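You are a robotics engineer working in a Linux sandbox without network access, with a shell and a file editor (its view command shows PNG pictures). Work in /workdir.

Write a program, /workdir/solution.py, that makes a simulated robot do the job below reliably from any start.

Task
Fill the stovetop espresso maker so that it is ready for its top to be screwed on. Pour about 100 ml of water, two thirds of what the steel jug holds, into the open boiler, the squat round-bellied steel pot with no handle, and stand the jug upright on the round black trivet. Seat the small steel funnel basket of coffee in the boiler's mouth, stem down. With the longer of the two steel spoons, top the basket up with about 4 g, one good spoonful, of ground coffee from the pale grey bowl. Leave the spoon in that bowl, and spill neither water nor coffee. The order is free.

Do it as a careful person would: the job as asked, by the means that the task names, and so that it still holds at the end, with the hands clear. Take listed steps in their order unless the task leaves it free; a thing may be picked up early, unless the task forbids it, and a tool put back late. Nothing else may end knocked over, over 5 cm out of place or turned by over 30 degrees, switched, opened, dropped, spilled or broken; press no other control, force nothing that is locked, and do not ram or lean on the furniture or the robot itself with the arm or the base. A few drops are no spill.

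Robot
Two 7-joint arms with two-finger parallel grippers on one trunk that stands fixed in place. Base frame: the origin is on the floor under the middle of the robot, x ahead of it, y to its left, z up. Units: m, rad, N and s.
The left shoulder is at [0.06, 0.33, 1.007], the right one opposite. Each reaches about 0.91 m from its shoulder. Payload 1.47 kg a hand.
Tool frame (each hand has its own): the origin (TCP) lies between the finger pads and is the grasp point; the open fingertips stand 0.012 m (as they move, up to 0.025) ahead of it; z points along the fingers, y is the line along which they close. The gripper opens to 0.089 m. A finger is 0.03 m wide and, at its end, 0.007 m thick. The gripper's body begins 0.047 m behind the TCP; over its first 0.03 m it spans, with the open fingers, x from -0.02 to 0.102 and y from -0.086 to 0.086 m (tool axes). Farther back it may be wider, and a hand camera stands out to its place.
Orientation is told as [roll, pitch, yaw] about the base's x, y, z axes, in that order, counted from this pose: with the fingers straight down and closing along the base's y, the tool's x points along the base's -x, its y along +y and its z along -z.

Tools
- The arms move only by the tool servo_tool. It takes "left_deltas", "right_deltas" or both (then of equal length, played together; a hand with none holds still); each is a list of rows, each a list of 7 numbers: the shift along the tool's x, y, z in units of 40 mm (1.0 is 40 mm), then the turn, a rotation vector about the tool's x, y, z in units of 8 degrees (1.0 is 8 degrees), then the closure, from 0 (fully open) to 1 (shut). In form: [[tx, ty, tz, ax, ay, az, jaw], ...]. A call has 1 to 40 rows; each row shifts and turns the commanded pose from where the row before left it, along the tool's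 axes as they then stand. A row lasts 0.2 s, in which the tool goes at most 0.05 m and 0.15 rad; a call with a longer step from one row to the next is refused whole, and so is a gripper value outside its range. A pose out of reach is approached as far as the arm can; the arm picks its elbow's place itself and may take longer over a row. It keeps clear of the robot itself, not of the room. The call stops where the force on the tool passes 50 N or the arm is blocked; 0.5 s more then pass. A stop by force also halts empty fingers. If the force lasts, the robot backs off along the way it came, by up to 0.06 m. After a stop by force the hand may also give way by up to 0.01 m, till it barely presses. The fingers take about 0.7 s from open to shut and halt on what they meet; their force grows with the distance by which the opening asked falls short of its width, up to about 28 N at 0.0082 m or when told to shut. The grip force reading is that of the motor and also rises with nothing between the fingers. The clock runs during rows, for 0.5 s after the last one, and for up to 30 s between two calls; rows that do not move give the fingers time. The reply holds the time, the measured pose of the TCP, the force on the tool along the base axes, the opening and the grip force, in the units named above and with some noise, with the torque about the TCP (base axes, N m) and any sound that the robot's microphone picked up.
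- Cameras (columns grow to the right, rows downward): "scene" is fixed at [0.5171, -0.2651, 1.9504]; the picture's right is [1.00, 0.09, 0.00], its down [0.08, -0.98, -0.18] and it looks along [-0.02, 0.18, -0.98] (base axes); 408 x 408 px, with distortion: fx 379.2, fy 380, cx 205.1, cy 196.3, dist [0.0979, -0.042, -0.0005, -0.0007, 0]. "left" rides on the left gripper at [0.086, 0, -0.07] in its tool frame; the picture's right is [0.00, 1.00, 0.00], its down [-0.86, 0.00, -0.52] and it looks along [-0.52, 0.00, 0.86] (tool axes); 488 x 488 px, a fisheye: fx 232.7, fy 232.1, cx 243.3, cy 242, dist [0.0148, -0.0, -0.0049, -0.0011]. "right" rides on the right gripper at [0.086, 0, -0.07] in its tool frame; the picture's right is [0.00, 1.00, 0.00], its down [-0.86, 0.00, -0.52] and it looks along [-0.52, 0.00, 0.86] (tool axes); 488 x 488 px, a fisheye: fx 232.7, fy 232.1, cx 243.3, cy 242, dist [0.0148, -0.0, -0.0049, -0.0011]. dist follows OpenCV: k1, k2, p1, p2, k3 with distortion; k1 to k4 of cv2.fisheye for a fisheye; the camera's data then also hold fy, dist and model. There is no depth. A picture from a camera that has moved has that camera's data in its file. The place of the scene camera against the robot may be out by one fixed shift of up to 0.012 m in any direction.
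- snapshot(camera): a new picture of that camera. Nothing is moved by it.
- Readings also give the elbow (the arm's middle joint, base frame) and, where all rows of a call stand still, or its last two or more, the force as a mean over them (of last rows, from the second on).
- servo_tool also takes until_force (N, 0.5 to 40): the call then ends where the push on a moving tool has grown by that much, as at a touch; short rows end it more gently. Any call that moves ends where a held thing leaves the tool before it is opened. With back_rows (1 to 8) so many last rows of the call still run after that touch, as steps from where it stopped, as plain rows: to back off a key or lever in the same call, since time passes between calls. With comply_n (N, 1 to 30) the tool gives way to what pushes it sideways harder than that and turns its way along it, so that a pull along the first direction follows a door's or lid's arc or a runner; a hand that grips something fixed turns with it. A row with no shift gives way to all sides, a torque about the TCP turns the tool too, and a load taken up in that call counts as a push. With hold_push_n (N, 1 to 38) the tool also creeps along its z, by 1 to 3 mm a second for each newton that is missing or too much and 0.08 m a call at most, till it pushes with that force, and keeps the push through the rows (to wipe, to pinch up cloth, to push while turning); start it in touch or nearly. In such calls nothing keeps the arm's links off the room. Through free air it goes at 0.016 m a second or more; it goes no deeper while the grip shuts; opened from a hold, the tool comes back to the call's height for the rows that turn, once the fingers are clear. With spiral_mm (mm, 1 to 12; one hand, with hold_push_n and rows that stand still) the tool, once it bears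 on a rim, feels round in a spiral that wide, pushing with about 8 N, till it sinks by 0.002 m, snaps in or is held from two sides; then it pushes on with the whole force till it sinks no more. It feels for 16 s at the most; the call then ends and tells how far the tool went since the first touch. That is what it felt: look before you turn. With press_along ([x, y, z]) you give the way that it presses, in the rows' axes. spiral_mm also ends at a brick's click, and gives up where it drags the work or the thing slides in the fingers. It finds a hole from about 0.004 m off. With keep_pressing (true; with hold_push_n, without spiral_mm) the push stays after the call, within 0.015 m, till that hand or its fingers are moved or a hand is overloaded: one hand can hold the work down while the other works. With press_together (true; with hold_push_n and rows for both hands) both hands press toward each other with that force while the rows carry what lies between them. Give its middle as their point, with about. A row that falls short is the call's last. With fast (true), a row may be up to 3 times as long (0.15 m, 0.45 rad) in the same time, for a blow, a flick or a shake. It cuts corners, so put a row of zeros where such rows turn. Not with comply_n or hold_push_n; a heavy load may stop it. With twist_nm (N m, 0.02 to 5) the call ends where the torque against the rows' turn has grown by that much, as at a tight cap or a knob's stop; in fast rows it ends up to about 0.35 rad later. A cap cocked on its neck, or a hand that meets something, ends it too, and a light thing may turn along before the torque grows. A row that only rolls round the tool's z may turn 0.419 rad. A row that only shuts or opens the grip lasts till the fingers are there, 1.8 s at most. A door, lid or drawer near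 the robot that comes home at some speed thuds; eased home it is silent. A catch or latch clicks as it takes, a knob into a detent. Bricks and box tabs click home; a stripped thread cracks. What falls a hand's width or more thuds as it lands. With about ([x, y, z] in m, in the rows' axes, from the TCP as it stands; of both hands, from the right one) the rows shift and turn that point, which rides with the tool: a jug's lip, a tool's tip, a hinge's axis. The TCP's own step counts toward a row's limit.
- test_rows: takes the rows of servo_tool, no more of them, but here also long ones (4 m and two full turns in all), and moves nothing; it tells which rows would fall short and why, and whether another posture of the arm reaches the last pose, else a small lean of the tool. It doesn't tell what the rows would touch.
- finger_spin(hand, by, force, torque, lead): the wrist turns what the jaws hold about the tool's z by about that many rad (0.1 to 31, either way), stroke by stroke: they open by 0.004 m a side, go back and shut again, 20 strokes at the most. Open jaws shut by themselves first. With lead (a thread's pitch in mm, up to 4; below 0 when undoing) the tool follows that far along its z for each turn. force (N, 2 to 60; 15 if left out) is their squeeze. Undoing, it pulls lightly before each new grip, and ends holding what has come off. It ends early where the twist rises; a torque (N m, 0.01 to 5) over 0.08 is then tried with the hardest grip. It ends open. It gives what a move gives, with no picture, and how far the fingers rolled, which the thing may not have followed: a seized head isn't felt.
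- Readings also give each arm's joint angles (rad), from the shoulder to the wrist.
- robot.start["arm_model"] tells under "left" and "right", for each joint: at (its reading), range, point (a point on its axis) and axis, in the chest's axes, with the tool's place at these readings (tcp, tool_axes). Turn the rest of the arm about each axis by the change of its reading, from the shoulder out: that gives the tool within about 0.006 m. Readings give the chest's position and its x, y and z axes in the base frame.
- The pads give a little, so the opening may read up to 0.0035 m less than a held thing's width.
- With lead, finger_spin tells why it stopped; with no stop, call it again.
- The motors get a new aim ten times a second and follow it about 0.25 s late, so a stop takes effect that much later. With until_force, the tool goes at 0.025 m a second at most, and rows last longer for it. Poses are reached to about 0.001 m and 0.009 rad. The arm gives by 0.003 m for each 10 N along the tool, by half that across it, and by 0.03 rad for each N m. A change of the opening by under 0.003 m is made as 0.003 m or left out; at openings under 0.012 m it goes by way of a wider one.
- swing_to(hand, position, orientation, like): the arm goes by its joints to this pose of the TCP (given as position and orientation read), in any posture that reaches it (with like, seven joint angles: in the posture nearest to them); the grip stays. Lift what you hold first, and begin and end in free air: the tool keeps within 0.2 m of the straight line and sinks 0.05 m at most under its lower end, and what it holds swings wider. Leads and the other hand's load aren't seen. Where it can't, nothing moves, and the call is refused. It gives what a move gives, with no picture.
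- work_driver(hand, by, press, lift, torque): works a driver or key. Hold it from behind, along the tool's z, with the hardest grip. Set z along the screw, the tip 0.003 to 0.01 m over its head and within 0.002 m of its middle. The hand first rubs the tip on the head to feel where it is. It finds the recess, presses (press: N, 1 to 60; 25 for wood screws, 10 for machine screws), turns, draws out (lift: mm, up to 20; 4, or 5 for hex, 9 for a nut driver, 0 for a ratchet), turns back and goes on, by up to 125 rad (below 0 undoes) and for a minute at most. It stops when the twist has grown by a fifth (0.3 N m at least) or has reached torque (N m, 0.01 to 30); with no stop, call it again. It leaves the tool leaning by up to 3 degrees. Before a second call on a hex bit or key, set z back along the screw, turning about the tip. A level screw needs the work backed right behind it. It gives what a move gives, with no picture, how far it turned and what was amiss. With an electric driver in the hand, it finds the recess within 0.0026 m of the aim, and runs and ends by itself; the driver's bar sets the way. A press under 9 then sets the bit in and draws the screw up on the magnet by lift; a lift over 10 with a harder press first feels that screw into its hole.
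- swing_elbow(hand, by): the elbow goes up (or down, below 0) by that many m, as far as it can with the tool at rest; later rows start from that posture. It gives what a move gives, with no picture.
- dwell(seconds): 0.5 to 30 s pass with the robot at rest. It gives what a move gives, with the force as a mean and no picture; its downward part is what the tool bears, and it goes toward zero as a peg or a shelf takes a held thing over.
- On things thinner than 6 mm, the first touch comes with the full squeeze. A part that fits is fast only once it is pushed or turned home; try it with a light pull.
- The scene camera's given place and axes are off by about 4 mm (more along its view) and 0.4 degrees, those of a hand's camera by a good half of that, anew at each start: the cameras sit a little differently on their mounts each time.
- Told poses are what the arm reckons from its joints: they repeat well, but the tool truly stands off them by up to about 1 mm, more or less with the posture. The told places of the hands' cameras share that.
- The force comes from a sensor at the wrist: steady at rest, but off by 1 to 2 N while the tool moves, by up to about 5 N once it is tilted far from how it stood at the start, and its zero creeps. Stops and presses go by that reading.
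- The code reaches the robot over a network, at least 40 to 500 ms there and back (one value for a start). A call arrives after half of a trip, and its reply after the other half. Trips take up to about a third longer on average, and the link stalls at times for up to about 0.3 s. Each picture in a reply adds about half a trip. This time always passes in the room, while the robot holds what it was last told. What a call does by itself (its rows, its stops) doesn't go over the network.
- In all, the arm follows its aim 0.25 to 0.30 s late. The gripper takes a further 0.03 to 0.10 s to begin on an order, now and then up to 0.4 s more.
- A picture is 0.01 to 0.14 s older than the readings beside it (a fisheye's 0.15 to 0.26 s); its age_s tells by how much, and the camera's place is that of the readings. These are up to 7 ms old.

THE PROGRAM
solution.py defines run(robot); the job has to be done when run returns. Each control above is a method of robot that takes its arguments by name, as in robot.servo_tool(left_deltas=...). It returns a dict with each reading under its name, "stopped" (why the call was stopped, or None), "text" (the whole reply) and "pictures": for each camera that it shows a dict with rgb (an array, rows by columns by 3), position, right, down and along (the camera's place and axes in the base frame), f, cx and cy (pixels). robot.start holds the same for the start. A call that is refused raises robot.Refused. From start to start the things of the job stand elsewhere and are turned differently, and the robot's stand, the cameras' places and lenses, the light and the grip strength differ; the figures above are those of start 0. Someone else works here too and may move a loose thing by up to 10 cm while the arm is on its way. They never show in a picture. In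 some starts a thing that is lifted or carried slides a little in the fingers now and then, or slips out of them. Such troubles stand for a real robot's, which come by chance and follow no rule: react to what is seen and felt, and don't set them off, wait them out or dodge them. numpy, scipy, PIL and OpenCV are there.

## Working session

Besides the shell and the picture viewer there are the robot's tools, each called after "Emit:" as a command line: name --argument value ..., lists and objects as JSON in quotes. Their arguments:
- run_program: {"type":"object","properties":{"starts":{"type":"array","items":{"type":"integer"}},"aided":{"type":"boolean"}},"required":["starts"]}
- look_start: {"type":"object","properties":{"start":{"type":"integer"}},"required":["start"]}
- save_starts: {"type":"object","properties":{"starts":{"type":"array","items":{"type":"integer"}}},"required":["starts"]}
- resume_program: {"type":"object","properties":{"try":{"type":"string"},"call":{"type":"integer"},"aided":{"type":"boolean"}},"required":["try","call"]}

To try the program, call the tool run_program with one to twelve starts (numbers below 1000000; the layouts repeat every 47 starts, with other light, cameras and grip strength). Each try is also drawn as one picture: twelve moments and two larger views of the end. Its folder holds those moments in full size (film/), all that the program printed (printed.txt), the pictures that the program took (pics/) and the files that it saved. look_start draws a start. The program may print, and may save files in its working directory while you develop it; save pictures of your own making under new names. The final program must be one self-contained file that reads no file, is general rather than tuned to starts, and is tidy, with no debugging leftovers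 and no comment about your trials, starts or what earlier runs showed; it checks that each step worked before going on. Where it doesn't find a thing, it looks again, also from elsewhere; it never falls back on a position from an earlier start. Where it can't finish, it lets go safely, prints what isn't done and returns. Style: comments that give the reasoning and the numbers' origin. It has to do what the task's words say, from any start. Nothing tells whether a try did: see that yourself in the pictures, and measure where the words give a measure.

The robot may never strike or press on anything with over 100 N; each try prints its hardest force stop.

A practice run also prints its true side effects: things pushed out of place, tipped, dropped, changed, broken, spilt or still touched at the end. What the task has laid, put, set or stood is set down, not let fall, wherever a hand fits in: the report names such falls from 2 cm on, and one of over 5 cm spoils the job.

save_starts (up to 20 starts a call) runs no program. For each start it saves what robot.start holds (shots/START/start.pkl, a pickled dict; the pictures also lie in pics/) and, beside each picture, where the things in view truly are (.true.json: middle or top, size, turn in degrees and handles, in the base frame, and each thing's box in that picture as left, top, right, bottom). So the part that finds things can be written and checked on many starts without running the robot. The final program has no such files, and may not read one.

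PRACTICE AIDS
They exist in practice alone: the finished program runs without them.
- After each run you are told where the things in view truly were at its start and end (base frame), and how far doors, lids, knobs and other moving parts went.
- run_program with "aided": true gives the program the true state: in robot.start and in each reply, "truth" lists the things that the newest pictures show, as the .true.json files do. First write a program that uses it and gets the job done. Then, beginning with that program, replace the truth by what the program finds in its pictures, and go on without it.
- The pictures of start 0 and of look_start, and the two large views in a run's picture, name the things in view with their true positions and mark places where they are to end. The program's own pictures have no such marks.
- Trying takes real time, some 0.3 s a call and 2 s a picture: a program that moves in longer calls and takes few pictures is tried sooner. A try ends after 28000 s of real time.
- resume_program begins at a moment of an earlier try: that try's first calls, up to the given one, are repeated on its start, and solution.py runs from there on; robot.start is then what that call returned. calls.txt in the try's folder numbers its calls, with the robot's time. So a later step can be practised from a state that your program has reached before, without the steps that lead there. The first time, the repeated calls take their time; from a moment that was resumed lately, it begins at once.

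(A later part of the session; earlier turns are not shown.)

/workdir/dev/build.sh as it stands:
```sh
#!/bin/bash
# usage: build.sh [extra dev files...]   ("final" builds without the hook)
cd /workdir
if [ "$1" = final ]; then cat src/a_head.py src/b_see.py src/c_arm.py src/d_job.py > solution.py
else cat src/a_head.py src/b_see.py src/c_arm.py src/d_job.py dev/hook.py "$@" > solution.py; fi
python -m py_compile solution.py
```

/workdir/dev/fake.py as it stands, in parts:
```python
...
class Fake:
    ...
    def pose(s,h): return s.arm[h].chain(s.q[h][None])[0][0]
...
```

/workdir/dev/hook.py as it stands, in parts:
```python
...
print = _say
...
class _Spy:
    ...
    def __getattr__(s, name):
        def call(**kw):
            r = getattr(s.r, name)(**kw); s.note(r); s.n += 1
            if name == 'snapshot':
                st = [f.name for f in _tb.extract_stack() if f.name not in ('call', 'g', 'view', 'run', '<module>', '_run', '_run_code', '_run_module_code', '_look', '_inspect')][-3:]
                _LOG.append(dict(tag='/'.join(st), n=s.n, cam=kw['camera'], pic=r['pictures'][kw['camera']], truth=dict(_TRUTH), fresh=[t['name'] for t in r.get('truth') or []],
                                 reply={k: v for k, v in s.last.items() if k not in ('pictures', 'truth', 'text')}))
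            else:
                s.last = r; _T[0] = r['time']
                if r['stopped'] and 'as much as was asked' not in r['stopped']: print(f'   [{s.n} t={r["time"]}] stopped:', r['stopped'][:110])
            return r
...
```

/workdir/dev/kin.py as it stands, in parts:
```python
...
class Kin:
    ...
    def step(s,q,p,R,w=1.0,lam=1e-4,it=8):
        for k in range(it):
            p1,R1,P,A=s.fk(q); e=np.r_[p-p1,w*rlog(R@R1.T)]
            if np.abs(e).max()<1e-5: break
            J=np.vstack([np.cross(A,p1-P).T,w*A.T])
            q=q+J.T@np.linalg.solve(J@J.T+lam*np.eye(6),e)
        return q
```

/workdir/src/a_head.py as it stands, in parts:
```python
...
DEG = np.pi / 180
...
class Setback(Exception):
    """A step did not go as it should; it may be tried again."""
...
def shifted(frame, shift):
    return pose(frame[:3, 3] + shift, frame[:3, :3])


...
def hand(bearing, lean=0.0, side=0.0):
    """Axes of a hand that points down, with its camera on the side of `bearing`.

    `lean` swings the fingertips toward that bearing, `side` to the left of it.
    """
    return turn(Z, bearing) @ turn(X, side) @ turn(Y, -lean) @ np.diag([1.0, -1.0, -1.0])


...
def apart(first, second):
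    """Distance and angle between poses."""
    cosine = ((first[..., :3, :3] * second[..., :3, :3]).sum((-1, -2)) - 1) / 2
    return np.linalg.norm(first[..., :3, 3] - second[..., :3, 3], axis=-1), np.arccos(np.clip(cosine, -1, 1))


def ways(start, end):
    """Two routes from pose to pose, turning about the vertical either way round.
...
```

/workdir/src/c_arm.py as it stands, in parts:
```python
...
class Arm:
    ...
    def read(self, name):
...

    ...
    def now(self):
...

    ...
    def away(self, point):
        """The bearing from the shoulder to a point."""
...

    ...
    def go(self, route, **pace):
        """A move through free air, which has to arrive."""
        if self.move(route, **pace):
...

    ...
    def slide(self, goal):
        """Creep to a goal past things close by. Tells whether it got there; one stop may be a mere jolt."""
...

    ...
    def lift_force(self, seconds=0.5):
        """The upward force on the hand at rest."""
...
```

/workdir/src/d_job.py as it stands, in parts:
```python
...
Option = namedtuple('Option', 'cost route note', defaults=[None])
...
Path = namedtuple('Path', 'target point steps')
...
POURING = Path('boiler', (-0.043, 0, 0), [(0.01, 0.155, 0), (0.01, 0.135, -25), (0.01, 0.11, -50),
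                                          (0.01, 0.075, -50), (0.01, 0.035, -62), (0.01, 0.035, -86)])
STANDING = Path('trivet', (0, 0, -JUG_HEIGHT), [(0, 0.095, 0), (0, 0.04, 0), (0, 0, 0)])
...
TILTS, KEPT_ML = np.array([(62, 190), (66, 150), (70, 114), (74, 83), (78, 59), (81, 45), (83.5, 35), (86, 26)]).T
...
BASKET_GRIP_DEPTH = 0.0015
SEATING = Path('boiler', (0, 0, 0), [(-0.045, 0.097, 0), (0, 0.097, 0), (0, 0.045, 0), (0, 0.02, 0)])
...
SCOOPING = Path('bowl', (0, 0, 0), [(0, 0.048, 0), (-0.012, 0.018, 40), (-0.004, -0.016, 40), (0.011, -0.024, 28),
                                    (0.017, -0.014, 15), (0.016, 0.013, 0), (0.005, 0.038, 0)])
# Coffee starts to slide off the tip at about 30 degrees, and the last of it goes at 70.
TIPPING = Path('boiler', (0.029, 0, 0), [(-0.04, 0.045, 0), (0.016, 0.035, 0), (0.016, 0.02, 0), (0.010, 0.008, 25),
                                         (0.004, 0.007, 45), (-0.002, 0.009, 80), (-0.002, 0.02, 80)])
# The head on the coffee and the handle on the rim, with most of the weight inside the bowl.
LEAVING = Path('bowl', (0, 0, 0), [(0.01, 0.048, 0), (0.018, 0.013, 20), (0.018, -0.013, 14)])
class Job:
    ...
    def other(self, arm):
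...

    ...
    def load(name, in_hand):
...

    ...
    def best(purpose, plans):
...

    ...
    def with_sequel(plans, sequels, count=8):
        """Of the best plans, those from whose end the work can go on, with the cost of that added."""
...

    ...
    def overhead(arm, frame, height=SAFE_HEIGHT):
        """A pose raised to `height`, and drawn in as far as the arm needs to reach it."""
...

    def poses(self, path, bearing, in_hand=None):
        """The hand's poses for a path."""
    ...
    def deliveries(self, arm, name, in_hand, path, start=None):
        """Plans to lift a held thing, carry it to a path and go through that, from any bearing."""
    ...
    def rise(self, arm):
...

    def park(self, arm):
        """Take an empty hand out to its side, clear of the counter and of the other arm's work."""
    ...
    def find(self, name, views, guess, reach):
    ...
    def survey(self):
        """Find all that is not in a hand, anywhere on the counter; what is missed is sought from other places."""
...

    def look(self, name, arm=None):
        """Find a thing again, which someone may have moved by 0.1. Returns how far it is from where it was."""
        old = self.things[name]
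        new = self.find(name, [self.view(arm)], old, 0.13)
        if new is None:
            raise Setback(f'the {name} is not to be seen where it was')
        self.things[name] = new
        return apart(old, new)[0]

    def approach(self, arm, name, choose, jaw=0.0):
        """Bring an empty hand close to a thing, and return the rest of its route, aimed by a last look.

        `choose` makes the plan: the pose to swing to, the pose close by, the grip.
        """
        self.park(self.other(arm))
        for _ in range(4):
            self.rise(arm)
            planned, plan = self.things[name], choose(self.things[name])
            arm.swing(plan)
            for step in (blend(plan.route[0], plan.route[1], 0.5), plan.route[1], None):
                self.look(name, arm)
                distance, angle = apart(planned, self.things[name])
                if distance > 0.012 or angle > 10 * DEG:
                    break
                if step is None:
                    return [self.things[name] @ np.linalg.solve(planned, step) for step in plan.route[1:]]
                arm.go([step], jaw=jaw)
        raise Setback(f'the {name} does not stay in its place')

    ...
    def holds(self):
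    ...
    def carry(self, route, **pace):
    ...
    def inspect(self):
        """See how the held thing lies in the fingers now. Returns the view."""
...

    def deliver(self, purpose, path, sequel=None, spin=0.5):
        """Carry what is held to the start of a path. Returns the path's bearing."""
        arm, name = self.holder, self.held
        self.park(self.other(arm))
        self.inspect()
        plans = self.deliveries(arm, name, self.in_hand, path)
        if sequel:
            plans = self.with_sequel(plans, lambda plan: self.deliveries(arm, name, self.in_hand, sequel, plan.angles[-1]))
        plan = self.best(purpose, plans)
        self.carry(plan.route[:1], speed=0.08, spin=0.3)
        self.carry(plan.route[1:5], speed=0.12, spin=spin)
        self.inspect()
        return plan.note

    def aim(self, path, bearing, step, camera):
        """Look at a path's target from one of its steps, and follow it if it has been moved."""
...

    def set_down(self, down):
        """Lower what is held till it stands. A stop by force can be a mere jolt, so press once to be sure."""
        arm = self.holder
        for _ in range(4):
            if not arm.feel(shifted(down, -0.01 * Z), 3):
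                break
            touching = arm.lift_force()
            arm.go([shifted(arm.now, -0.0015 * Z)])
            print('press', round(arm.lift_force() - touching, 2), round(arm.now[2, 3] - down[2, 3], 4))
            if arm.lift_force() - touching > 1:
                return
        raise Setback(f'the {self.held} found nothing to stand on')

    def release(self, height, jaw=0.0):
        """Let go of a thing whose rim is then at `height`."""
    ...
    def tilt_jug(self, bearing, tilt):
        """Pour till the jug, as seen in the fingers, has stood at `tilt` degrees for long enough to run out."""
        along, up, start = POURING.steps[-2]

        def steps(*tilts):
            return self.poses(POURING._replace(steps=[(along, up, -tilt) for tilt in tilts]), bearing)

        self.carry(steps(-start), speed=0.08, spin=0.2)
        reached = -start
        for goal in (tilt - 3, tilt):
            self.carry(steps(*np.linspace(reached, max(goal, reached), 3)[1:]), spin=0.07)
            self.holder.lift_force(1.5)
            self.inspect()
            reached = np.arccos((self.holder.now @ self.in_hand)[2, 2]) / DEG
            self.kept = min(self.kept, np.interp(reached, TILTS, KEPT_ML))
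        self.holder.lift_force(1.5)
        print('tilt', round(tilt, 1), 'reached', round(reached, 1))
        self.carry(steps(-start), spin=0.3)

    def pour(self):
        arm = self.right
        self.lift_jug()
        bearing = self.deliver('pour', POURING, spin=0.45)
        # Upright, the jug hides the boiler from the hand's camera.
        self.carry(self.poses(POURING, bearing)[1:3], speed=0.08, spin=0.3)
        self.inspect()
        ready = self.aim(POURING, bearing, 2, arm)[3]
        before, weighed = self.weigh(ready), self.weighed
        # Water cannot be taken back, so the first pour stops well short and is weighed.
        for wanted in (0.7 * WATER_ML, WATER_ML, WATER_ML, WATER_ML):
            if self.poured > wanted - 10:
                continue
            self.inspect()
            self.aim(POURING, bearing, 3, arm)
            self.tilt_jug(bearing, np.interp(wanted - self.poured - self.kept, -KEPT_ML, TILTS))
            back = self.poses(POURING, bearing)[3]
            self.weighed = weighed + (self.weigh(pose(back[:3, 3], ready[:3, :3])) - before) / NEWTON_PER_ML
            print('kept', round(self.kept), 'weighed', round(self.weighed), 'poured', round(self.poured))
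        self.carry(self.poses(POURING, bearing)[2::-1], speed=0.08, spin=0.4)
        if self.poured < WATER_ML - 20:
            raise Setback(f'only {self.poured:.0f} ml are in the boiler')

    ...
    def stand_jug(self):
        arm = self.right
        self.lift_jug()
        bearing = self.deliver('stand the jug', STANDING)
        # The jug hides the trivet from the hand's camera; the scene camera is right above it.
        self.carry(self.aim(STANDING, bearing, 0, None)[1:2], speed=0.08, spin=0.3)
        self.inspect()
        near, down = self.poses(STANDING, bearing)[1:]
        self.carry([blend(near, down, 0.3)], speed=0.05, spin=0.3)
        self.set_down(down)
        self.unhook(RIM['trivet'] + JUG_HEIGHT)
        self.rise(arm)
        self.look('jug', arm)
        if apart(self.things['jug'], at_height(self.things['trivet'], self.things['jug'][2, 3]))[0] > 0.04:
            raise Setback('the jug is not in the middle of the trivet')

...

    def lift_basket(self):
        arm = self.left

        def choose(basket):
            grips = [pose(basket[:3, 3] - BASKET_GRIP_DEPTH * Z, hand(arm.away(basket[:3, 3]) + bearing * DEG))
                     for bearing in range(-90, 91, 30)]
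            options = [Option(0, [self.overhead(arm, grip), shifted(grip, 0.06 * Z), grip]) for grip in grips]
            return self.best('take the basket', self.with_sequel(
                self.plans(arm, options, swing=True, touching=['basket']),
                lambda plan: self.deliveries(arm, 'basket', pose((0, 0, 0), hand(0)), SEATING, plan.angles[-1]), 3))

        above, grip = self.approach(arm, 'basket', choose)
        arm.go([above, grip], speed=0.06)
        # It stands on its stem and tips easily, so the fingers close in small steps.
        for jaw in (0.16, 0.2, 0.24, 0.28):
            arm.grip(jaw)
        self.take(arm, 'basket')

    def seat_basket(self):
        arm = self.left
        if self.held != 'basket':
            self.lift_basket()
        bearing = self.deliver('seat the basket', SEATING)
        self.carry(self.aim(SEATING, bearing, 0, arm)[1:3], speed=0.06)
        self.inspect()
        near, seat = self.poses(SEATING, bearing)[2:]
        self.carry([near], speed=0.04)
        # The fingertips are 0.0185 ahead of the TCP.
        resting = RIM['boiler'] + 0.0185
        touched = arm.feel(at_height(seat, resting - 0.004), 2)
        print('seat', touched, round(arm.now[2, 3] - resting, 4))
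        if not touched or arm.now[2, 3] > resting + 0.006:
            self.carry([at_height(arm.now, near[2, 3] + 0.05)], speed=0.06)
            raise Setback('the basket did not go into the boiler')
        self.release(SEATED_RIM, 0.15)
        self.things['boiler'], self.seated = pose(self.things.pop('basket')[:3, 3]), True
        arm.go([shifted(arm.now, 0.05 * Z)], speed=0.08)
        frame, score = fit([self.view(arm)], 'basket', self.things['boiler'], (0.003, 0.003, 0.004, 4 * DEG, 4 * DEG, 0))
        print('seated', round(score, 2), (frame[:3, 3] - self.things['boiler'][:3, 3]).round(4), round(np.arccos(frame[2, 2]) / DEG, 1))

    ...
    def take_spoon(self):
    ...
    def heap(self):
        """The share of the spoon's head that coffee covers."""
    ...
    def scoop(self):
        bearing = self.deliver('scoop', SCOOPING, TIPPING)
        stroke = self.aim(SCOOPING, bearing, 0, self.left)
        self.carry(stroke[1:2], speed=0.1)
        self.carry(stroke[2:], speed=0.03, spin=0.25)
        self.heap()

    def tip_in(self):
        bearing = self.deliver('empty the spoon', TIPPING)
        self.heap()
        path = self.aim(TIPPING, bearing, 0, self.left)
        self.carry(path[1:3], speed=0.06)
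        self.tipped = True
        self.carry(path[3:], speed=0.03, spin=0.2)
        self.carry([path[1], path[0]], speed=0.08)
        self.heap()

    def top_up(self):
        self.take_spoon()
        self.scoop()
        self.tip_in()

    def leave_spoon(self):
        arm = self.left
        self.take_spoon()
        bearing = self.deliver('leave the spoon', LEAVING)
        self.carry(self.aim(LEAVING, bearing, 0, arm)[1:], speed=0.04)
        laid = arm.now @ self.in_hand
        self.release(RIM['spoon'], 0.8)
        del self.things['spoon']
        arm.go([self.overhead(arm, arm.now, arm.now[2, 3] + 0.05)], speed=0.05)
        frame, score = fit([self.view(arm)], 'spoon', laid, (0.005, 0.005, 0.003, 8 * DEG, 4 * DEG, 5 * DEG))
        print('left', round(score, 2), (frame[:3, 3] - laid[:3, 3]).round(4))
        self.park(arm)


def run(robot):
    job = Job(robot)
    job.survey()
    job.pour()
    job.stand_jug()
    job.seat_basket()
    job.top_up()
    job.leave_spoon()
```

```bash
cd /workdir && cp src/d_job.py dev/d_job_v3.py && python - <<'E'
p='src/d_job.py'; s=open(p).read()
def rep(a,b,cnt=1):
    global s
    assert s.count(a)==cnt,(a,s.count(a)); s=s.replace(a,b)
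rep("""# Coffee starts to slide off the tip at about 30 degrees, and the last of it goes at 70.
TIPPING = Path('boiler', (0.029, 0, 0), [(-0.04, 0.045, 0), (0.016, 0.035, 0), (0.016, 0.02, 0), (0.010, 0.008, 25),
                                         (0.004, 0.007, 45), (-0.002, 0.009, 80), (-0.002, 0.02, 80)])
""","""# Coffee starts to slide off the tip at about 30 degrees. The last of it needs 70, which a roll
# gives with far less reach than a steeper dip.
TIPPING = Path('boiler', (0.029, 0, 0), [(-0.04, 0.045, 0), (0.016, 0.035, 0), (0.016, 0.02, 0), (0.010, 0.008, 25),
                                         (0.006, 0.007, 45), (0.008, 0.009, 52, -30), (0.012, 0.011, 55, -75), (0.012, 0.022, 55, -75)])
""")
rep('''    def look(self, name, arm=None):
        """Find a thing again, which someone may have moved by 0.1. Returns how far it is from where it was."""
        old = self.things[name]
        new = self.find(name, [self.view(arm)], old, 0.13)
        if new is None:
            raise Setback(f'the {name} is not to be seen where it was')
        self.things[name] = new
        return apart(old, new)[0]
''','''    def stayed(self, name, view):
        """Find a thing again, which someone may have moved by 0.1. Tells whether it is still in its place."""
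        old = self.things[name]
        new = self.find(name, [view], old, 0.13)
        if new is None:
            raise Setback(f'the {name} is not to be seen where it was')
        self.things[name] = new
        distance, angle = apart(old, new)
        return distance < 0.012 and angle < 10 * DEG
''')
rep('''                self.look(name, arm)
                distance, angle = apart(planned, self.things[name])
                if distance > 0.012 or angle > 10 * DEG:
                    break
''','''                if not self.stayed(name, self.view(arm)):
                    break
''')
a=s.index("    def deliver(self, purpose"); b=s.index("    def set_down(self")
s=s[:a]+'''    def deliver(self, purpose, path, step=0, sequel=None):
        """Carry what is held to a step of a path, and check the target from there. Returns the path's bearing."""
        arm, name = self.holder, self.held
        self.park(self.other(arm))
        for _ in range(3):
            self.inspect()
            plans = self.deliveries(arm, name, self.in_hand, path)
            if sequel:
                plans = self.with_sequel(plans, lambda plan: self.deliveries(arm, name, self.in_hand, sequel, plan.angles[-1]))
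            plan = self.best(purpose, plans)
            self.carry(plan.route[:1], speed=0.08, spin=0.3)
            self.carry(plan.route[1:5], speed=0.12, spin=0.45)
            self.carry(plan.route[5:5 + step], speed=0.08, spin=0.3)
            view = self.inspect()
            # The jug hides the trivet from the hand's camera; the scene camera is right above it.
            if self.stayed(path.target, self.view() if path is STANDING else view):
                return plan.note
        raise Setback(f'the {path.target} does not stay in its place')

'''+s[b:]
rep('''        bearing = self.deliver('pour', POURING, spin=0.45)
        # Upright, the jug hides the boiler from the hand's camera.
        self.carry(self.poses(POURING, bearing)[1:3], speed=0.08, spin=0.3)
        self.inspect()
        ready = self.aim(POURING, bearing, 2, arm)[3]
''','''        # Upright, the jug hides the boiler from the hand's camera.
        bearing = self.deliver('pour', POURING, step=2)
        ready = self.poses(POURING, bearing)[3]
''')
rep('''            self.inspect()
            self.aim(POURING, bearing, 3, arm)
''','''            if not self.stayed('boiler', self.inspect()):
                raise Setback('the boiler has been moved')
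''')
rep('''    def pour(self):
        arm = self.right
''','''    def pour(self):
''')
rep('''        self.carry(steps(-start), speed=0.08, spin=0.2)
        reached = -start
        for goal in (tilt - 3, tilt):
            self.carry(steps(*np.linspace(reached, max(goal, reached), 3)[1:]), spin=0.07)
            self.holder.lift_force(1.5)
            self.inspect()
            reached = np.arccos((self.holder.now @ self.in_hand)[2, 2]) / DEG
            self.kept = min(self.kept, np.interp(reached, TILTS, KEPT_ML))
        self.holder.lift_force(1.5)
        print('tilt', round(tilt, 1), 'reached', round(reached, 1))
        self.carry(steps(-start), spin=0.3)
''','''        self.carry(steps(-start), speed=0.08, spin=0.2)
        reached = -start
        try:
            for goal in (tilt - 3, tilt):
                self.carry(steps(*np.linspace(reached, max(goal, reached), 3)[1:]), spin=0.07)
                self.holder.lift_force(1.5)
                self.inspect()
                reached = np.arccos((self.holder.now @ self.in_hand)[2, 2]) / DEG
                self.kept = min(self.kept, np.interp(reached, TILTS, KEPT_ML))
            self.holder.lift_force(1.5)
            print('tilt', round(tilt, 1), 'reached', round(reached, 1))
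        finally:
            self.carry(steps(-start), spin=0.3)
''')
rep('''        bearing = self.deliver('stand the jug', STANDING)
        # The jug hides the trivet from the hand's camera; the scene camera is right above it.
        self.carry(self.aim(STANDING, bearing, 0, None)[1:2], speed=0.08, spin=0.3)
''','''        bearing = self.deliver('stand the jug', STANDING)
        self.carry(self.poses(STANDING, bearing)[1:2], speed=0.08, spin=0.3)
''')
rep('''        self.look('jug', arm)
        if apart(''','''        self.stayed('jug', self.view(arm))
        if apart(''')
a=s.index("    def lift_basket(self):"); b=s.index("        # It stands on its stem")
s=s[:a]+'''    def basket_plans(self, arm, basket):
        """Ways to take the basket from above that lead on to the boiler."""
        grips = [pose(basket[:3, 3] - BASKET_GRIP_DEPTH * Z, hand(arm.away(basket[:3, 3]) + bearing * DEG))
                 for bearing in range(-90, 91, 30)]
        options = [Option(0, [self.overhead(arm, grip), shifted(grip, 0.045 * Z), grip], arm) for grip in grips]
        return self.with_sequel(self.plans(arm, options, swing=True, touching=['basket']),
                                lambda plan: self.deliveries(arm, 'basket', pose((0, 0, 0), hand(0)), SEATING, plan.angles[-1]), 3)

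    def lift_basket(self):
        if self.held == 'basket':
            return
        self.park(self.right)
        self.park(self.left)
        basket = self.things['basket']
        arm = self.best('take the basket', self.basket_plans(self.left, basket) or self.basket_plans(self.right, basket)).note
        above, grip = self.approach(arm, 'basket', lambda basket: self.best('take the basket', self.basket_plans(arm, basket)))
        arm.go([above, grip], speed=0.06)
'''+s[b:]
rep('''        arm = self.left
        if self.held != 'basket':
            self.lift_basket()
        bearing = self.deliver('seat the basket', SEATING)
        self.carry(self.aim(SEATING, bearing, 0, arm)[1:3], speed=0.06)
''','''        self.lift_basket()
        arm = self.holder
        bearing = self.deliver('seat the basket', SEATING)
        self.carry(self.poses(SEATING, bearing)[1:3], speed=0.06)
''')
rep('''        bearing = self.deliver('scoop', SCOOPING, TIPPING)
        stroke = self.aim(SCOOPING, bearing, 0, self.left)
''','''        stroke = self.poses(SCOOPING, self.deliver('scoop', SCOOPING, sequel=TIPPING))
''')
rep('''        bearing = self.deliver('empty the spoon', TIPPING)
        self.heap()
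        path = self.aim(TIPPING, bearing, 0, self.left)
''','''        path = self.poses(TIPPING, self.deliver('empty the spoon', TIPPING))
        self.heap()
''')
rep('''        self.take_spoon()
        self.scoop()
        self.tip_in()
''','''        self.take_spoon()
        if not self.tipped:
            self.scoop()
        self.tip_in()
''')
rep('''        bearing = self.deliver('leave the spoon', LEAVING)
        self.carry(self.aim(LEAVING, bearing, 0, arm)[1:], speed=0.04)
''','''        self.carry(self.poses(LEAVING, self.deliver('leave the spoon', LEAVING))[1:], speed=0.04)
''')
a=s.index("\n\ndef run(robot):")
s=s[:a]+'''
    # ---- setbacks

    def put_back(self):
        """Return what is held to where it stood."""
        arm, name = self.holder, self.held
        down, up = self.origin @ np.linalg.inv(self.in_hand), self.overhead(arm, arm.now)
        options = [Option(0, [up, *way, shifted(down, 0.025 * Z)]) for way in ways(up, self.overhead(arm, down))]
        plans = self.plans(arm, options, gap=arm.gap, load=self.load(name, self.in_hand), touching=[name])
        self.carry(self.best(f'put the {name} back', plans).route, speed=0.1, spin=0.4)
        self.set_down(down)
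        self.release(self.origin[2, 3])
        self.withdraw(arm)

    def withdraw(self, arm):
        """Take an empty hand up. A finger that may be in the jug's handle is first drawn out along itself."""
        if 'jug' in self.things and apart(arm.now, shifted(self.things['jug'], -0.04 * Z))[0] < 0.05:
            arm.slide(shifted(arm.now, -0.07 * arm.now[:3, 2]))
        self.rise(arm)

    def recover(self, regrip):
        """Get back to a known state: empty hands open and up, and all things found anew."""
        if self.held and not self.holds():
            self.release(self.origin[2, 3])
        if self.held and regrip:
            self.put_back()
        for arm in (self.left, self.right):
            if arm is not self.holder:
                self.withdraw(arm)
        self.survey()

    def attempt(self, step):
        """Do a step, with up to four more tries; the later ones with a new grip. Tells whether it worked."""
        for count in range(5):
            try:
                if count:
                    self.recover(regrip=count > 2)
                step()
                return True
            except (Setback, self.robot.Refused) as setback:
                print(f'Setback: {setback}.')
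        return False

    def finish(self):
        """Leave both hands empty and clear."""
        if self.held and self.holds():
            self.put_back()
        elif self.held:
            self.release(self.origin[2, 3])
        for arm in (self.left, self.right):
            self.withdraw(arm)
            self.park(arm)


def run(robot):
    job = Job(robot)
    # The water has to go in before the basket, and a basket is best filled where it cannot tip.
    steps = [('find the things', job.survey), ('pour the water', job.pour), ('stand the jug on the trivet', job.stand_jug),
             ('seat the basket', job.seat_basket), ('top up the coffee', job.top_up), ('leave the spoon in the bowl', job.leave_spoon)]
    while steps and job.attempt(steps[0][1]):
        del steps[0]
    job.attempt(job.finish)
    print('Not done: ' + '; '.join(task for task, _ in steps) + '.' if steps else 'The espresso maker is ready for its top.')
'''
rep('''        print('left', round(score, 2), (frame[:3, 3] - laid[:3, 3]).round(4))
        self.park(arm)
''','''        print('left', round(score, 2), (frame[:3, 3] - laid[:3, 3]).round(4))
''')
open(p,'w').write(s)
E
sed -i "s/'_look', '_inspect'/'_look', '_inspect', 'attempt'/" dev/hook.py
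(python dev/fake.py $(seq 0 10) $(seq 12 19) > tmp/f1.txt 2>&1 & python dev/fake.py $(seq 20 39) > tmp/f2.txt 2>&1; wait; cat tmp/f1.txt tmp/f2.txt | grep -v '\[\] \[\]' | cut -c1-200)
```

```text
prog:1297: UserWarning: Gimbal lock detected. Setting third angle to zero since it is not possible to uniquely determine all angles.
18  robot 360s pics 45 cpu 7s turns 1 moves 1 [] ['move the spoon: cost 2.25', 'take the spoon: cost 2.53']
prog:1297: UserWarning: Gimbal lock detected. Setting third angle to zero since it is not possible to uniquely determine all angles.
21  robot 360s pics 45 cpu 5s turns 1 moves 1 [] ['move the spoon: cost 2.38']
29  robot 361s pics 45 cpu 7s turns 1 moves 1 [] ['move the spoon: cost 3.38', 'take the spoon: cost 2.58', 'lay the spoon down: cost 2.63']
```

```bash
cd /workdir && dev/build.sh && wc solution.py
```

```text
 1347  8366 69188 solution.py
```

Emit:
run_program --starts '[0,7,21,22,18,29,2,13]' --aided true

```text
start 0: the program ran to its end; ended at 584 s after 309 calls; force stops 0; side effects: spilled 11 ml or g; something was spilt; picture: runs/036_start0/film.png
truly, at the start (base frame, m): steel milk jug middle [0.426, -0.146, 0.965], turned -81.0 degrees; espresso maker boiler middle [0.597, 0.173, 0.945], turned -92.0 degrees; trivet top [0.647, -0.35, 0.928], turned -114.0 degrees; coffee funnel basket middle [0.461, 0.003, 0.941], turned -103.0 degrees; moka pot top [0.598, 0.173, 0.915], turned -92.0 degrees; spoon middle [0.853, -0.054, 0.921], turned -31.0 degrees; cereal bowl middle [0.792, 0.152, 0.942], turned 68.0 degrees; oven temperature dial middle [0.375, 0.03, 0.802], turned to 0.0 degrees (shut 0.0, open 260.0)
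truly, at the end (base frame, m): steel milk jug middle [0.635, -0.342, 0.983], turned 150.0 degrees; espresso maker boiler middle [0.597, 0.173, 0.945], turned -92.0 degrees; trivet top [0.647, -0.35, 0.928], turned -114.0 degrees; coffee funnel basket middle [0.537, 0.085, 0.931], turned -96.0 degrees; moka pot top [0.598, 0.173, 0.915], turned -92.0 degrees; spoon middle [0.853, -0.054, 0.921], turned -31.0 degrees; cereal bowl middle [0.792, 0.152, 0.942], turned 68.0 degrees
truly, parts that move: oven temperature dial turns from 0 (shut) to 260 (open) degrees: 0 at the start, 0 to 0 on the way, 0 at the end; oven mode dial turns from 0 (shut) to 270 (open) degrees: 0 at the start, 0 to 0 on the way, 0 at the end; espresso maker lid turns from 0 (shut) to 108 (open) degrees: -0 at the start, -0 to -0 on the way, -0 at the end

start 7: the program ran to its end; ended at 446 s after 242 calls; force stops 0; side effects: none; picture: runs/036_start7/film.png
truly, at the start (base frame, m): steel milk jug middle [0.395, -0.306, 0.965], turned -111.0 degrees; espresso maker boiler middle [0.533, -0.02, 0.944], turned -135.0 degrees; trivet top [0.667, -0.335, 0.928], turned -83.0 degrees; coffee funnel basket middle [0.523, 0.337, 0.941], turned -179.0 degrees; moka pot top [0.533, -0.02, 0.914], turned -135.0 degrees; spoon middle [0.681, -0.058, 0.921], turned 77.0 degrees; cereal bowl middle [0.752, 0.175, 0.942], turned -147.0 degrees
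truly, at the end (base frame, m): steel milk jug middle [0.642, -0.344, 0.983], turned -150.0 degrees; espresso maker boiler middle [0.533, -0.02, 0.944], turned -135.0 degrees; trivet top [0.667, -0.335, 0.928], turned -83.0 degrees; coffee funnel basket middle [0.532, -0.019, 0.948], turned 125.0 degrees; moka pot top [0.533, -0.02, 0.914], turned -135.0 degrees; spoon middle [0.711, 0.15, 0.968], turned 25.0 degrees; cereal bowl middle [0.752, 0.175, 0.942], turned -147.0 degrees
truly, parts that move: espresso maker lid turns from 0 (shut) to 108 (open) degrees: -0 at the start, -0 to -0 on the way, -0 at the end; swing-top jar lid turns from 0 (shut) to 192 (open) degrees: 192 at the start, 192 to 192 on the way, 192 at the end; swing-top jar clasp turns from 0 (shut) to 75 (open) degrees: 33 at the start, 33 to 33 on the way, 33 at the end

start 21: the program ran to its end; ended at 782 s after 334 calls; force stops 0; side effects: coffee spoon was dropped, not set down; picture: runs/036_start21/film.png
truly, at the start (base frame, m): steel milk jug middle [0.51, -0.231, 0.965], turned 18.0 degrees; espresso maker boiler middle [0.553, -0.071, 0.944], turned 28.0 degrees; trivet top [0.709, -0.382, 0.928], turned 101.0 degrees; coffee funnel basket middle [0.402, 0.103, 0.941], turned -141.0 degrees; moka pot top [0.553, -0.071, 0.914], turned 28.0 degrees; spoon middle [0.767, -0.123, 0.921], turned -83.0 degrees; cereal bowl middle [0.804, 0.067, 0.942], turned -73.0 degrees
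truly, at the end (base frame, m): steel milk jug middle [0.698, -0.365, 0.983], turned 119.0 degrees; espresso maker boiler middle [0.553, -0.071, 0.944], turned 28.0 degrees; trivet top [0.709, -0.382, 0.928], turned 101.0 degrees; coffee funnel basket middle [0.553, -0.072, 0.948], turned -103.0 degrees; moka pot top [0.553, -0.071, 0.914], turned 28.0 degrees; spoon middle [0.632, -0.085, 0.919], turned -93.0 degrees; cereal bowl middle [0.804, 0.067, 0.942], turned -73.0 degrees
truly, parts that move: oven mode dial turns from 0 (shut) to 270 (open) degrees: 0 at the start, 0 to 0 on the way, 0 at the end; espresso maker lid turns from 0 (shut) to 108 (open) degrees: -0 at the start, -0 to -0 on the way, -0 at the end; front right ring knob turns from 0 (shut) to 285 (open) degrees: 0 at the start, 0 to 0 on the way, 0 at the end

start 22: the program ran to its end; ended at 590 s after 290 calls; force stops 0; side effects: none; picture: runs/036_start22/film.png
truly, at the start (base frame, m): steel milk jug middle [0.488, -0.315, 0.965], turned -36.0 degrees; espresso maker boiler middle [0.582, 0.011, 0.944], turned -110.0 degrees; trivet top [0.708, -0.42, 0.928], turned -179.0 degrees; coffee funnel basket middle [0.438, 0.037, 0.941], turned 138.0 degrees; moka pot top [0.582, 0.011, 0.914], turned -110.0 degrees; spoon middle [0.716, -0.136, 0.921], turned -9.0 degrees; cereal bowl middle [0.74, 0.226, 0.942], turned -17.0 degrees; oven mode dial middle [0.375, 0.32, 0.802], turned to 0.0 degrees (shut 0.0, open 270.0); oven temperature dial middle [0.375, -0.02, 0.802], turned to 0.0 degrees (shut 0.0, open 260.0)
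truly, at the end (base frame, m): steel milk jug middle [0.691, -0.433, 0.983], turned -150.0 degrees; espresso maker boiler middle [0.582, 0.011, 0.944], turned -110.0 degrees; trivet top [0.708, -0.42, 0.928], turned -179.0 degrees; coffee funnel basket middle [0.581, 0.011, 0.948], turned 128.0 degrees; spoon middle [0.706, 0.195, 0.968], turned 42.0 degrees; cereal bowl middle [0.74, 0.226, 0.942], turned -17.0 degrees
truly, parts that move: oven mode dial turns from 0 (shut) to 270 (open) degrees: 0 at the start, 0 to 0 on the way, 0 at the end; oven temperature dial turns from 0 (shut) to 260 (open) degrees: 0 at the start, 0 to 0 on the way, 0 at the end; espresso maker lid turns from 0 (shut) to 108 (open) degrees: -0 at the start, -0 to -0 on the way, -0 at the end; swing-top jar lid turns from 0 (shut) to 192 (open) degrees: 192 at the start, 192 to 192 on the way, 192 at the end; swing-top jar clasp turns from 0 (shut) to 75 (open) degrees: 33 at the start, 33 to 33 on the way, 33 at the end

start 18: the program ran to its end; ended at 443 s after 222 calls; force stops 0; side effects: none; picture: runs/036_start18/film.png
truly, at the start (base frame, m): steel milk jug middle [0.522, -0.164, 0.965], turned -90.0 degrees; espresso maker boiler middle [0.55, 0.06, 0.944], turned -67.0 degrees; trivet top [0.697, -0.382, 0.928], turned -90.0 degrees; coffee funnel basket middle [0.45, 0.42, 0.941], turned -163.0 degrees; moka pot top [0.55, 0.06, 0.914], turned -67.0 degrees; spoon middle [0.837, -0.07, 0.921], turned 143.0 degrees; cereal bowl middle [0.741, 0.239, 0.942], turned -64.0 degrees; oven temperature dial middle [0.375, 0.03, 0.802], turned to 0.0 degrees (shut 0.0, open 260.0)
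truly, at the end (base frame, m): steel milk jug middle [0.523, -0.165, 0.965], turned -125.0 degrees; espresso maker boiler middle [0.55, 0.06, 0.944], turned -67.0 degrees; trivet top [0.697, -0.382, 0.928], turned -90.0 degrees; coffee funnel basket middle [0.45, 0.42, 0.941], turned -163.0 degrees; moka pot top [0.55, 0.06, 0.914], turned -67.0 degrees; spoon middle [0.837, -0.07, 0.921], turned 143.0 degrees; cereal bowl middle [0.741, 0.239, 0.942], turned -64.0 degrees
truly, parts that move: oven temperature dial turns from 0 (shut) to 260 (open) degrees: 0 at the start, 0 to 0 on the way, 0 at the end; oven mode dial turns from 0 (shut) to 270 (open) degrees: 0 at the start, 0 to 0 on the way, 0 at the end; espresso maker lid turns from 0 (shut) to 108 (open) degrees: -0 at the start, -0 to -0 on the way, -0 at the end

start 29: the program ran to its end; ended at 457 s after 222 calls; force stops 0; side effects: none; picture: runs/036_start29/film.png
truly, at the start (base frame, m): steel milk jug middle [0.386, -0.112, 0.965], turned 99.0 degrees; espresso maker boiler middle [0.431, 0.098, 0.944], turned -73.0 degrees; trivet top [0.626, -0.346, 0.928], turned 52.0 degrees; coffee funnel basket middle [0.496, 0.372, 0.941], turned 44.0 degrees; moka pot top [0.431, 0.098, 0.914], turned -73.0 degrees; spoon middle [0.845, -0.079, 0.921], turned 133.0 degrees; cereal bowl middle [0.758, 0.167, 0.942], turned 120.0 degrees
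truly, at the end (base frame, m): steel milk jug middle [0.375, -0.14, 0.965], turned -149.0 degrees; espresso maker boiler middle [0.431, 0.098, 0.944], turned -73.0 degrees; trivet top [0.626, -0.346, 0.928], turned 52.0 degrees; coffee funnel basket middle [0.496, 0.372, 0.941], turned 44.0 degrees; moka pot top [0.431, 0.098, 0.914], turned -73.0 degrees; spoon middle [0.845, -0.079, 0.921], turned 133.0 degrees; cereal bowl middle [0.758, 0.167, 0.942], turned 120.0 degrees
truly, parts that move: oven mode dial turns from 0 (shut) to 270 (open) degrees: 0 at the start, 0 to 0 on the way, 0 at the end; espresso maker lid turns from 0 (shut) to 108 (open) degrees: -0 at the start, -0 to -0 on the way, -0 at the end; cloth cupboard drawer slides from 0 (shut) to 475 (open) mm: 0 at the start, 0 to 0 on the way, 0 at the end

start 2: the program ran to its end; ended at 333 s after 192 calls; force stops 0; side effects: none; picture: runs/036_start2/film.png
truly, at the start (base frame, m): steel milk jug middle [0.443, -0.116, 0.965], turned -159.0 degrees; espresso maker boiler middle [0.386, 0.037, 0.944], turned 170.0 degrees; trivet top [0.634, -0.306, 0.928], turned 169.0 degrees; coffee funnel basket middle [0.517, 0.387, 0.941], turned -57.0 degrees; moka pot top [0.386, 0.037, 0.914], turned 170.0 degrees; spoon middle [0.706, -0.053, 0.921], turned 70.0 degrees; cereal bowl middle [0.676, 0.221, 0.942], turned -110.0 degrees
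truly, at the end (base frame, m): steel milk jug middle [0.617, -0.305, 0.983], turned 165.0 degrees; espresso maker boiler middle [0.386, 0.037, 0.944], turned 169.0 degrees; trivet top [0.634, -0.306, 0.928], turned 169.0 degrees; coffee funnel basket middle [0.387, 0.036, 0.948], turned -127.0 degrees; moka pot top [0.386, 0.037, 0.914], turned 169.0 degrees; spoon middle [0.644, 0.254, 0.968], turned -47.0 degrees; cereal bowl middle [0.676, 0.221, 0.942], turned -110.0 degrees
truly, parts that move: espresso maker lid turns from 0 (shut) to 108 (open) degrees: -0 at the start, -0 to -0 on the way, -0 at the end; swing-top jar clasp turns from 0 (shut) to 75 (open) degrees: 33 at the start, 33 to 33 on the way, 33 at the end; swing-top jar lid turns from 0 (shut) to 192 (open) degrees: 192 at the start, 192 to 192 on the way, 192 at the end

start 13: the program ran to its end; ended at 561 s after 238 calls; force stops 0; side effects: none; picture: runs/036_start13/film.png
truly, at the start (base frame, m): steel milk jug middle [0.359, -0.131, 0.965], turned 136.0 degrees; espresso maker boiler middle [0.396, 0.11, 0.944], turned 15.0 degrees; trivet top [0.607, -0.369, 0.928], turned -64.0 degrees; coffee funnel basket middle [0.408, 0.353, 0.941], turned -62.0 degrees; moka pot top [0.396, 0.11, 0.914], turned 15.0 degrees; spoon middle [0.655, -0.13, 0.921], turned 104.0 degrees; cereal bowl middle [0.616, 0.194, 0.942], turned -100.0 degrees
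truly, at the end (base frame, m): steel milk jug middle [0.362, -0.155, 0.965], turned -139.0 degrees; espresso maker boiler middle [0.396, 0.11, 0.944], turned 15.0 degrees; trivet top [0.607, -0.369, 0.928], turned -64.0 degrees; coffee funnel basket middle [0.408, 0.353, 0.941], turned -62.0 degrees; moka pot top [0.396, 0.11, 0.914], turned 15.0 degrees; spoon middle [0.655, -0.13, 0.921], turned 104.0 degrees; cereal bowl middle [0.616, 0.194, 0.942], turned -100.0 degrees; sponge middle [0.61, -0.58, 0.926]; trivet middle [0.607, -0.369, 0.919], turned -64.0 degrees
truly, parts that move: espresso maker lid turns from 0 (shut) to 108 (open) degrees: -0 at the start, -0 to -0 on the way, -0 at the end; swing-top jar clasp turns from 0 (shut) to 75 (open) degrees: 33 at the start, 33 to 33 on the way, 33 at the end
```

```bash
cd /workdir && for s in 18 29 13; do echo == $s; grep -v "^  find.*survey" runs/036_start$s/out.txt | cut -c1-150 | head -32; done
```

```text
== 18
[14 t=19] survey (56s real)
   plan turn the jug: cost 0.62 q [0.4 0.1 0.  1.5 0.  1.6 1.9] -> [ 0.4  0.1 -0.   1.9  0.   1.1  1.9]
  find 16 lift_jug/turn_jug/approach jug err 0.0,-2.1 0.0d moved 2.2 [0.58, 0.5, 0.27]
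  find 18 lift_jug/turn_jug/approach jug err 0.4,-2.0 -0.0d moved 0.4 [0.61, 0.53, 0.26]
  find 20 lift_jug/turn_jug/approach jug err 0.3,-2.8 0.0d moved 0.8 [0.6, 0.52, 0.25]
   plan turn the jug: cost 0.55 q [ 0.3  0.1  0.   1.9 -0.   1.2  1.9] -> [ 0.4  0.1  0.   1.9 -0.   1.2  2.5]
press 1.89 -0.0027
[32 t=65] turn_jug (49s real)
   plan hook the jug: cost 0.52 q [ 0.8 -0.2  0.3  2.3 -1.4  1.4  2.1] -> [ 0.7  0.1  0.2  2.4 -1.7  1.4  2.5]
  find 35 pour/lift_jug/approach jug err 1.1,-1.3 0.1d moved 2.4 [0.56, 0.48, 0.28]
  find 37 pour/lift_jug/approach jug err 0.9,-0.6 -0.1d moved 0.7 [0.56, 0.48, 0.32]
  find 39 pour/lift_jug/approach jug err 1.7,-1.1 -0.9d moved 0.9 [0.5, 0.42, 0.34]
[43 t=83] lift_jug (70s real)
  inspect 44 pour/deliver/inspect jug (0.49) change 3.0mm 1.4d gap 0.0832 err [ 2.2  0.4 -0.8] tilt 0.3/1
   plan pour: cost 0.13 q [ 0.6  0.   0.2  2.4 -1.6  1.4  2.4] -> [ 0.8  0.3  0.3  2.  -1.7  1.5  0.8]
  inspect 48 pour/deliver/inspect jug (0.51) change 0.8mm 2.3d gap 0.0832 err [ 2.  -1.  -2.8] tilt 49.6/50
  find 48 pour/deliver/inspect boiler err 0.3,1.1 moved 0.6 [0.66, 0.58, 0.26]
  inspect 61 _run_module_as_main/pour/inspect jug (0.50) change 0.3mm 0.6d gap 0.0832 err [ 2.1 -1.4 -1.6] tilt 49.7/50
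  find 61 _run_module_as_main/pour/inspect boiler err 0.9,1.2 moved 0.6 [0.65, 0.57, 0.26]
  inspect 65 pour/tilt_jug/inspect jug (0.45) change 0.6mm 1.9d gap 0.0832 err [ 2.9 -0.1 -2.3] tilt 72.8/72
  inspect 68 pour/tilt_jug/inspect jug (0.45) change 0.6mm 0.6d gap 0.0832 err [ 2.6  0.3 -2.2] tilt 74.7/74
tilt 74.5 reached 74.7
kept 79 weighed 70 poured 71
  inspect 83 _run_module_as_main/pour/inspect jug (0.50) change 0.6mm 1.4d gap 0.0832 err [ 2.9 -0.6 -2. ] tilt 50.4/51
  find 83 _run_module_as_main/pour/inspect boiler err 0.9,1.2 moved 0.0 [0.64, 0.56, 0.34]
  inspect 87 pour/tilt_jug/inspect jug (0.46) change 0.3mm 1.6d gap 0.0832 err [ 2.7  0.5 -2. ] tilt 78.2/77
  inspect 90 pour/tilt_jug/inspect jug (0.45) change 0.3mm 0.2d gap 0.0832 err [ 2.8  0.8 -2.1] tilt 80.2/79
tilt 80.0 reached 80.2
kept 49 weighed 91 poured 96
[105 t=184] pour (385s real)
[105 t=184] lift_jug (0s real)
  inspect 106 stand_jug/deliver/inspect jug (0.50) change 0.3mm 2.1d gap 0.0832 err [ 2.2 -1.6 -2.1] tilt 7.6/8
== 29
[14 t=22] survey (64s real)
   plan turn the jug: cost 0.69 q [ 0.5 -0.3  0.   1.9 -0.   1.6  2. ] -> [ 0.5 -0.3  0.   2.3 -0.   1.1  2. ]
  find 16 lift_jug/turn_jug/approach jug err 0.4,0.5 -0.9d moved 1.0 [0.62, 0.54, 0.24]
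  find 18 lift_jug/turn_jug/approach jug err -0.1,0.3 -1.0d moved 0.6 [0.65, 0.57, 0.27]
  find 20 lift_jug/turn_jug/approach jug err -0.6,0.1 -1.3d moved 0.4 [0.56, 0.48, 0.25]
   plan turn the jug: cost 0.60 q [ 0.5 -0.3  0.   2.3  0.   1.2  2. ] -> [ 0.8 -0.3 -0.2  2.3 -0.1  1.2 -0.1]
press 2.4 -0.0033
[32 t=72] turn_jug (54s real)
   plan hook the jug: cost 0.53 q [ 1.3  0.1  0.1  2.  -1.1  2.1  2.2] -> [ 1.2  0.2  0.   2.3 -1.1  1.8  2.5]
  find 35 pour/lift_jug/approach jug err -0.6,1.1 1.0d moved 1.6 [0.58, 0.5, 0.26]
  find 37 pour/lift_jug/approach jug err -1.2,1.0 2.2d moved 0.7 [0.56, 0.48, 0.34]
  find 39 pour/lift_jug/approach jug err -2.0,1.4 0.5d moved 0.8 [0.62, 0.54, 0.44]
[43 t=92] lift_jug (76s real)
  inspect 44 pour/deliver/inspect jug (0.54) change 17.7mm 3.7d gap 0.0843 err [ 0.   1.3 -2.9] tilt 3.0/3
   plan pour: cost 0.12 q [ 1.1  0.1  0.1  2.3 -1.2  1.8  2.4] -> [ 1.2  0.3  0.1  2.  -1.5  1.7  0.9]
  inspect 48 pour/deliver/inspect jug (0.48) change 2.0mm 2.6d gap 0.0833 err [ 1.4  0.7 -3.7] tilt 48.4/49
  find 48 pour/deliver/inspect boiler err -1.3,2.1 moved 2.9 [0.51, 0.43, 0.38]
  inspect 61 _run_module_as_main/pour/inspect jug (0.47) change 0.3mm 0.9d gap 0.0833 err [ 1.3 -0.3 -3.4] tilt 49.9/50
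  find 61 _run_module_as_main/pour/inspect boiler err -2.6,1.5 moved 1.5 [0.54, 0.46, 0.31]
  inspect 65 pour/tilt_jug/inspect jug (0.45) change 0.5mm 0.7d gap 0.0833 err [ 1.4  0.7 -3.3] tilt 71.6/72
  inspect 68 pour/tilt_jug/inspect jug (0.46) change 0.5mm 0.4d gap 0.0833 err [ 1.2  0.8 -4. ] tilt 75.0/75
tilt 74.5 reached 75.0
kept 77 weighed 82 poured 78
  inspect 83 _run_module_as_main/pour/inspect jug (0.47) change 2.2mm 4.5d gap 0.0819 err [ 1.4  0.3 -4.6] tilt 48.3/49
  find 83 _run_module_as_main/pour/inspect boiler err -2.2,1.7 moved 0.5 [0.5, 0.42, 0.3]
  inspect 87 pour/tilt_jug/inspect jug (0.47) change 0.5mm 0.7d gap 0.0819 err [ 1.9  0.9 -4.2] tilt 76.0/76
  inspect 90 pour/tilt_jug/inspect jug (0.47) change 0.6mm 0.3d gap 0.0819 err [ 2.1  1.1 -4.9] tilt 79.0/79
tilt 78.9 reached 79.0
kept 55 weighed 114 poured 105
[105 t=197] pour (444s real)
[105 t=197] lift_jug (0s real)
  inspect 106 stand_jug/deliver/inspect jug (0.51) change 1.1mm 4.7d gap 0.0812 err [ 0.3 -0.1 -2.2] tilt 4.6/3
== 13
[14 t=24] survey (69s real)
   plan turn the jug: cost 0.63 q [ 0.5 -0.4  0.   1.9 -0.   1.6  1.3] -> [ 0.5 -0.4  0.   2.4 -0.   1.1  1.3]
  find 16 lift_jug/turn_jug/approach jug err 0.3,-0.2 -0.5d moved 0.2 [0.62, 0.54, 0.23]
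  find 18 lift_jug/turn_jug/approach jug err 0.8,-0.3 -0.4d moved 0.5 [0.6, 0.52, 0.24]
  find 20 lift_jug/turn_jug/approach jug err 1.3,-0.4 0.2d moved 0.5 [0.57, 0.49, 0.27]
   plan turn the jug: cost 0.57 q [ 0.5 -0.4  0.   2.3  0.   1.2  1.3] -> [ 0.7 -0.4 -0.2  2.3 -0.1  1.2 -0.1]
press 2.47 -0.0048
[32 t=76] turn_jug (46s real)
   plan hook the jug: cost 0.54 q [ 1.3 -0.   0.1  2.1 -1.1  2.1  2.2] -> [ 1.2  0.1  0.1  2.3 -1.1  1.8  2.6]
  find 35 pour/lift_jug/approach jug err -0.1,-0.5 0.3d moved 1.0 [0.58, 0.5, 0.28]
  find 37 pour/lift_jug/approach jug err 0.6,-0.9 1.6d moved 0.8 [0.62, 0.54, 0.26]
  find 39 pour/lift_jug/approach jug err -0.3,-0.8 0.4d moved 1.0 [0.59, 0.51, 0.39]
[43 t=100] lift_jug (75s real)
  inspect 44 pour/deliver/inspect jug (0.46) change 0.9mm 0.8d gap 0.0832 err [0.2 0.9 0.5] tilt 0.5/1
   plan pour: cost 0.13 q [ 1.1  0.   0.1  2.3 -1.1  1.9  2.4] -> [ 1.2  0.3  0.2  2.1 -1.4  1.8  0.8]
  inspect 48 pour/deliver/inspect jug (0.46) change 0.6mm 1.9d gap 0.0832 err [-1.  -0.9 -1.2] tilt 49.4/50
  find 48 pour/deliver/inspect boiler err 1.3,-1.1 moved 1.9 [0.64, 0.56, 0.21]
  inspect 61 _run_module_as_main/pour/inspect jug (0.47) change 0.7mm 0.4d gap 0.0832 err [-0.6 -1.1 -0.6] tilt 50.7/52
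  find 61 _run_module_as_main/pour/inspect boiler err 1.3,-1.2 moved 0.1 [0.67, 0.59, 0.23]
  inspect 65 pour/tilt_jug/inspect jug (0.45) change 0.8mm 1.2d gap 0.0832 err [-0.1  0.2 -1. ] tilt 72.8/72
  inspect 68 pour/tilt_jug/inspect jug (0.45) change 0.4mm 0.9d gap 0.0832 err [ 0.1  0.2 -1.6] tilt 74.5/74
tilt 74.5 reached 74.5
kept 80 weighed 79 poured 74
  inspect 83 _run_module_as_main/pour/inspect jug (0.47) change 0.6mm 1.3d gap 0.0832 err [-1.1 -0.9 -1.1] tilt 50.3/51
  find 83 _run_module_as_main/pour/inspect boiler err 1.3,-1.1 moved 0.1 [0.64, 0.56, 0.35]
  inspect 87 pour/tilt_jug/inspect jug (0.45) change 0.4mm 1.0d gap 0.0832 err [ 0.3 -0.4 -1.1] tilt 76.8/77
  inspect 90 pour/tilt_jug/inspect jug (0.45) change 0.3mm 0.5d gap 0.0832 err [-0.1 -0.7 -1.6] tilt 79.4/79
tilt 79.0 reached 79.4
kept 53 weighed 109 poured 103
[105 t=217] pour (456s real)
[105 t=217] lift_jug (0s real)
  inspect 106 stand_jug/deliver/inspect jug (0.50) change 0.7mm 3.0d gap 0.0832 err [ 0.4 -0.3  1.1] tilt 9.2/8
```

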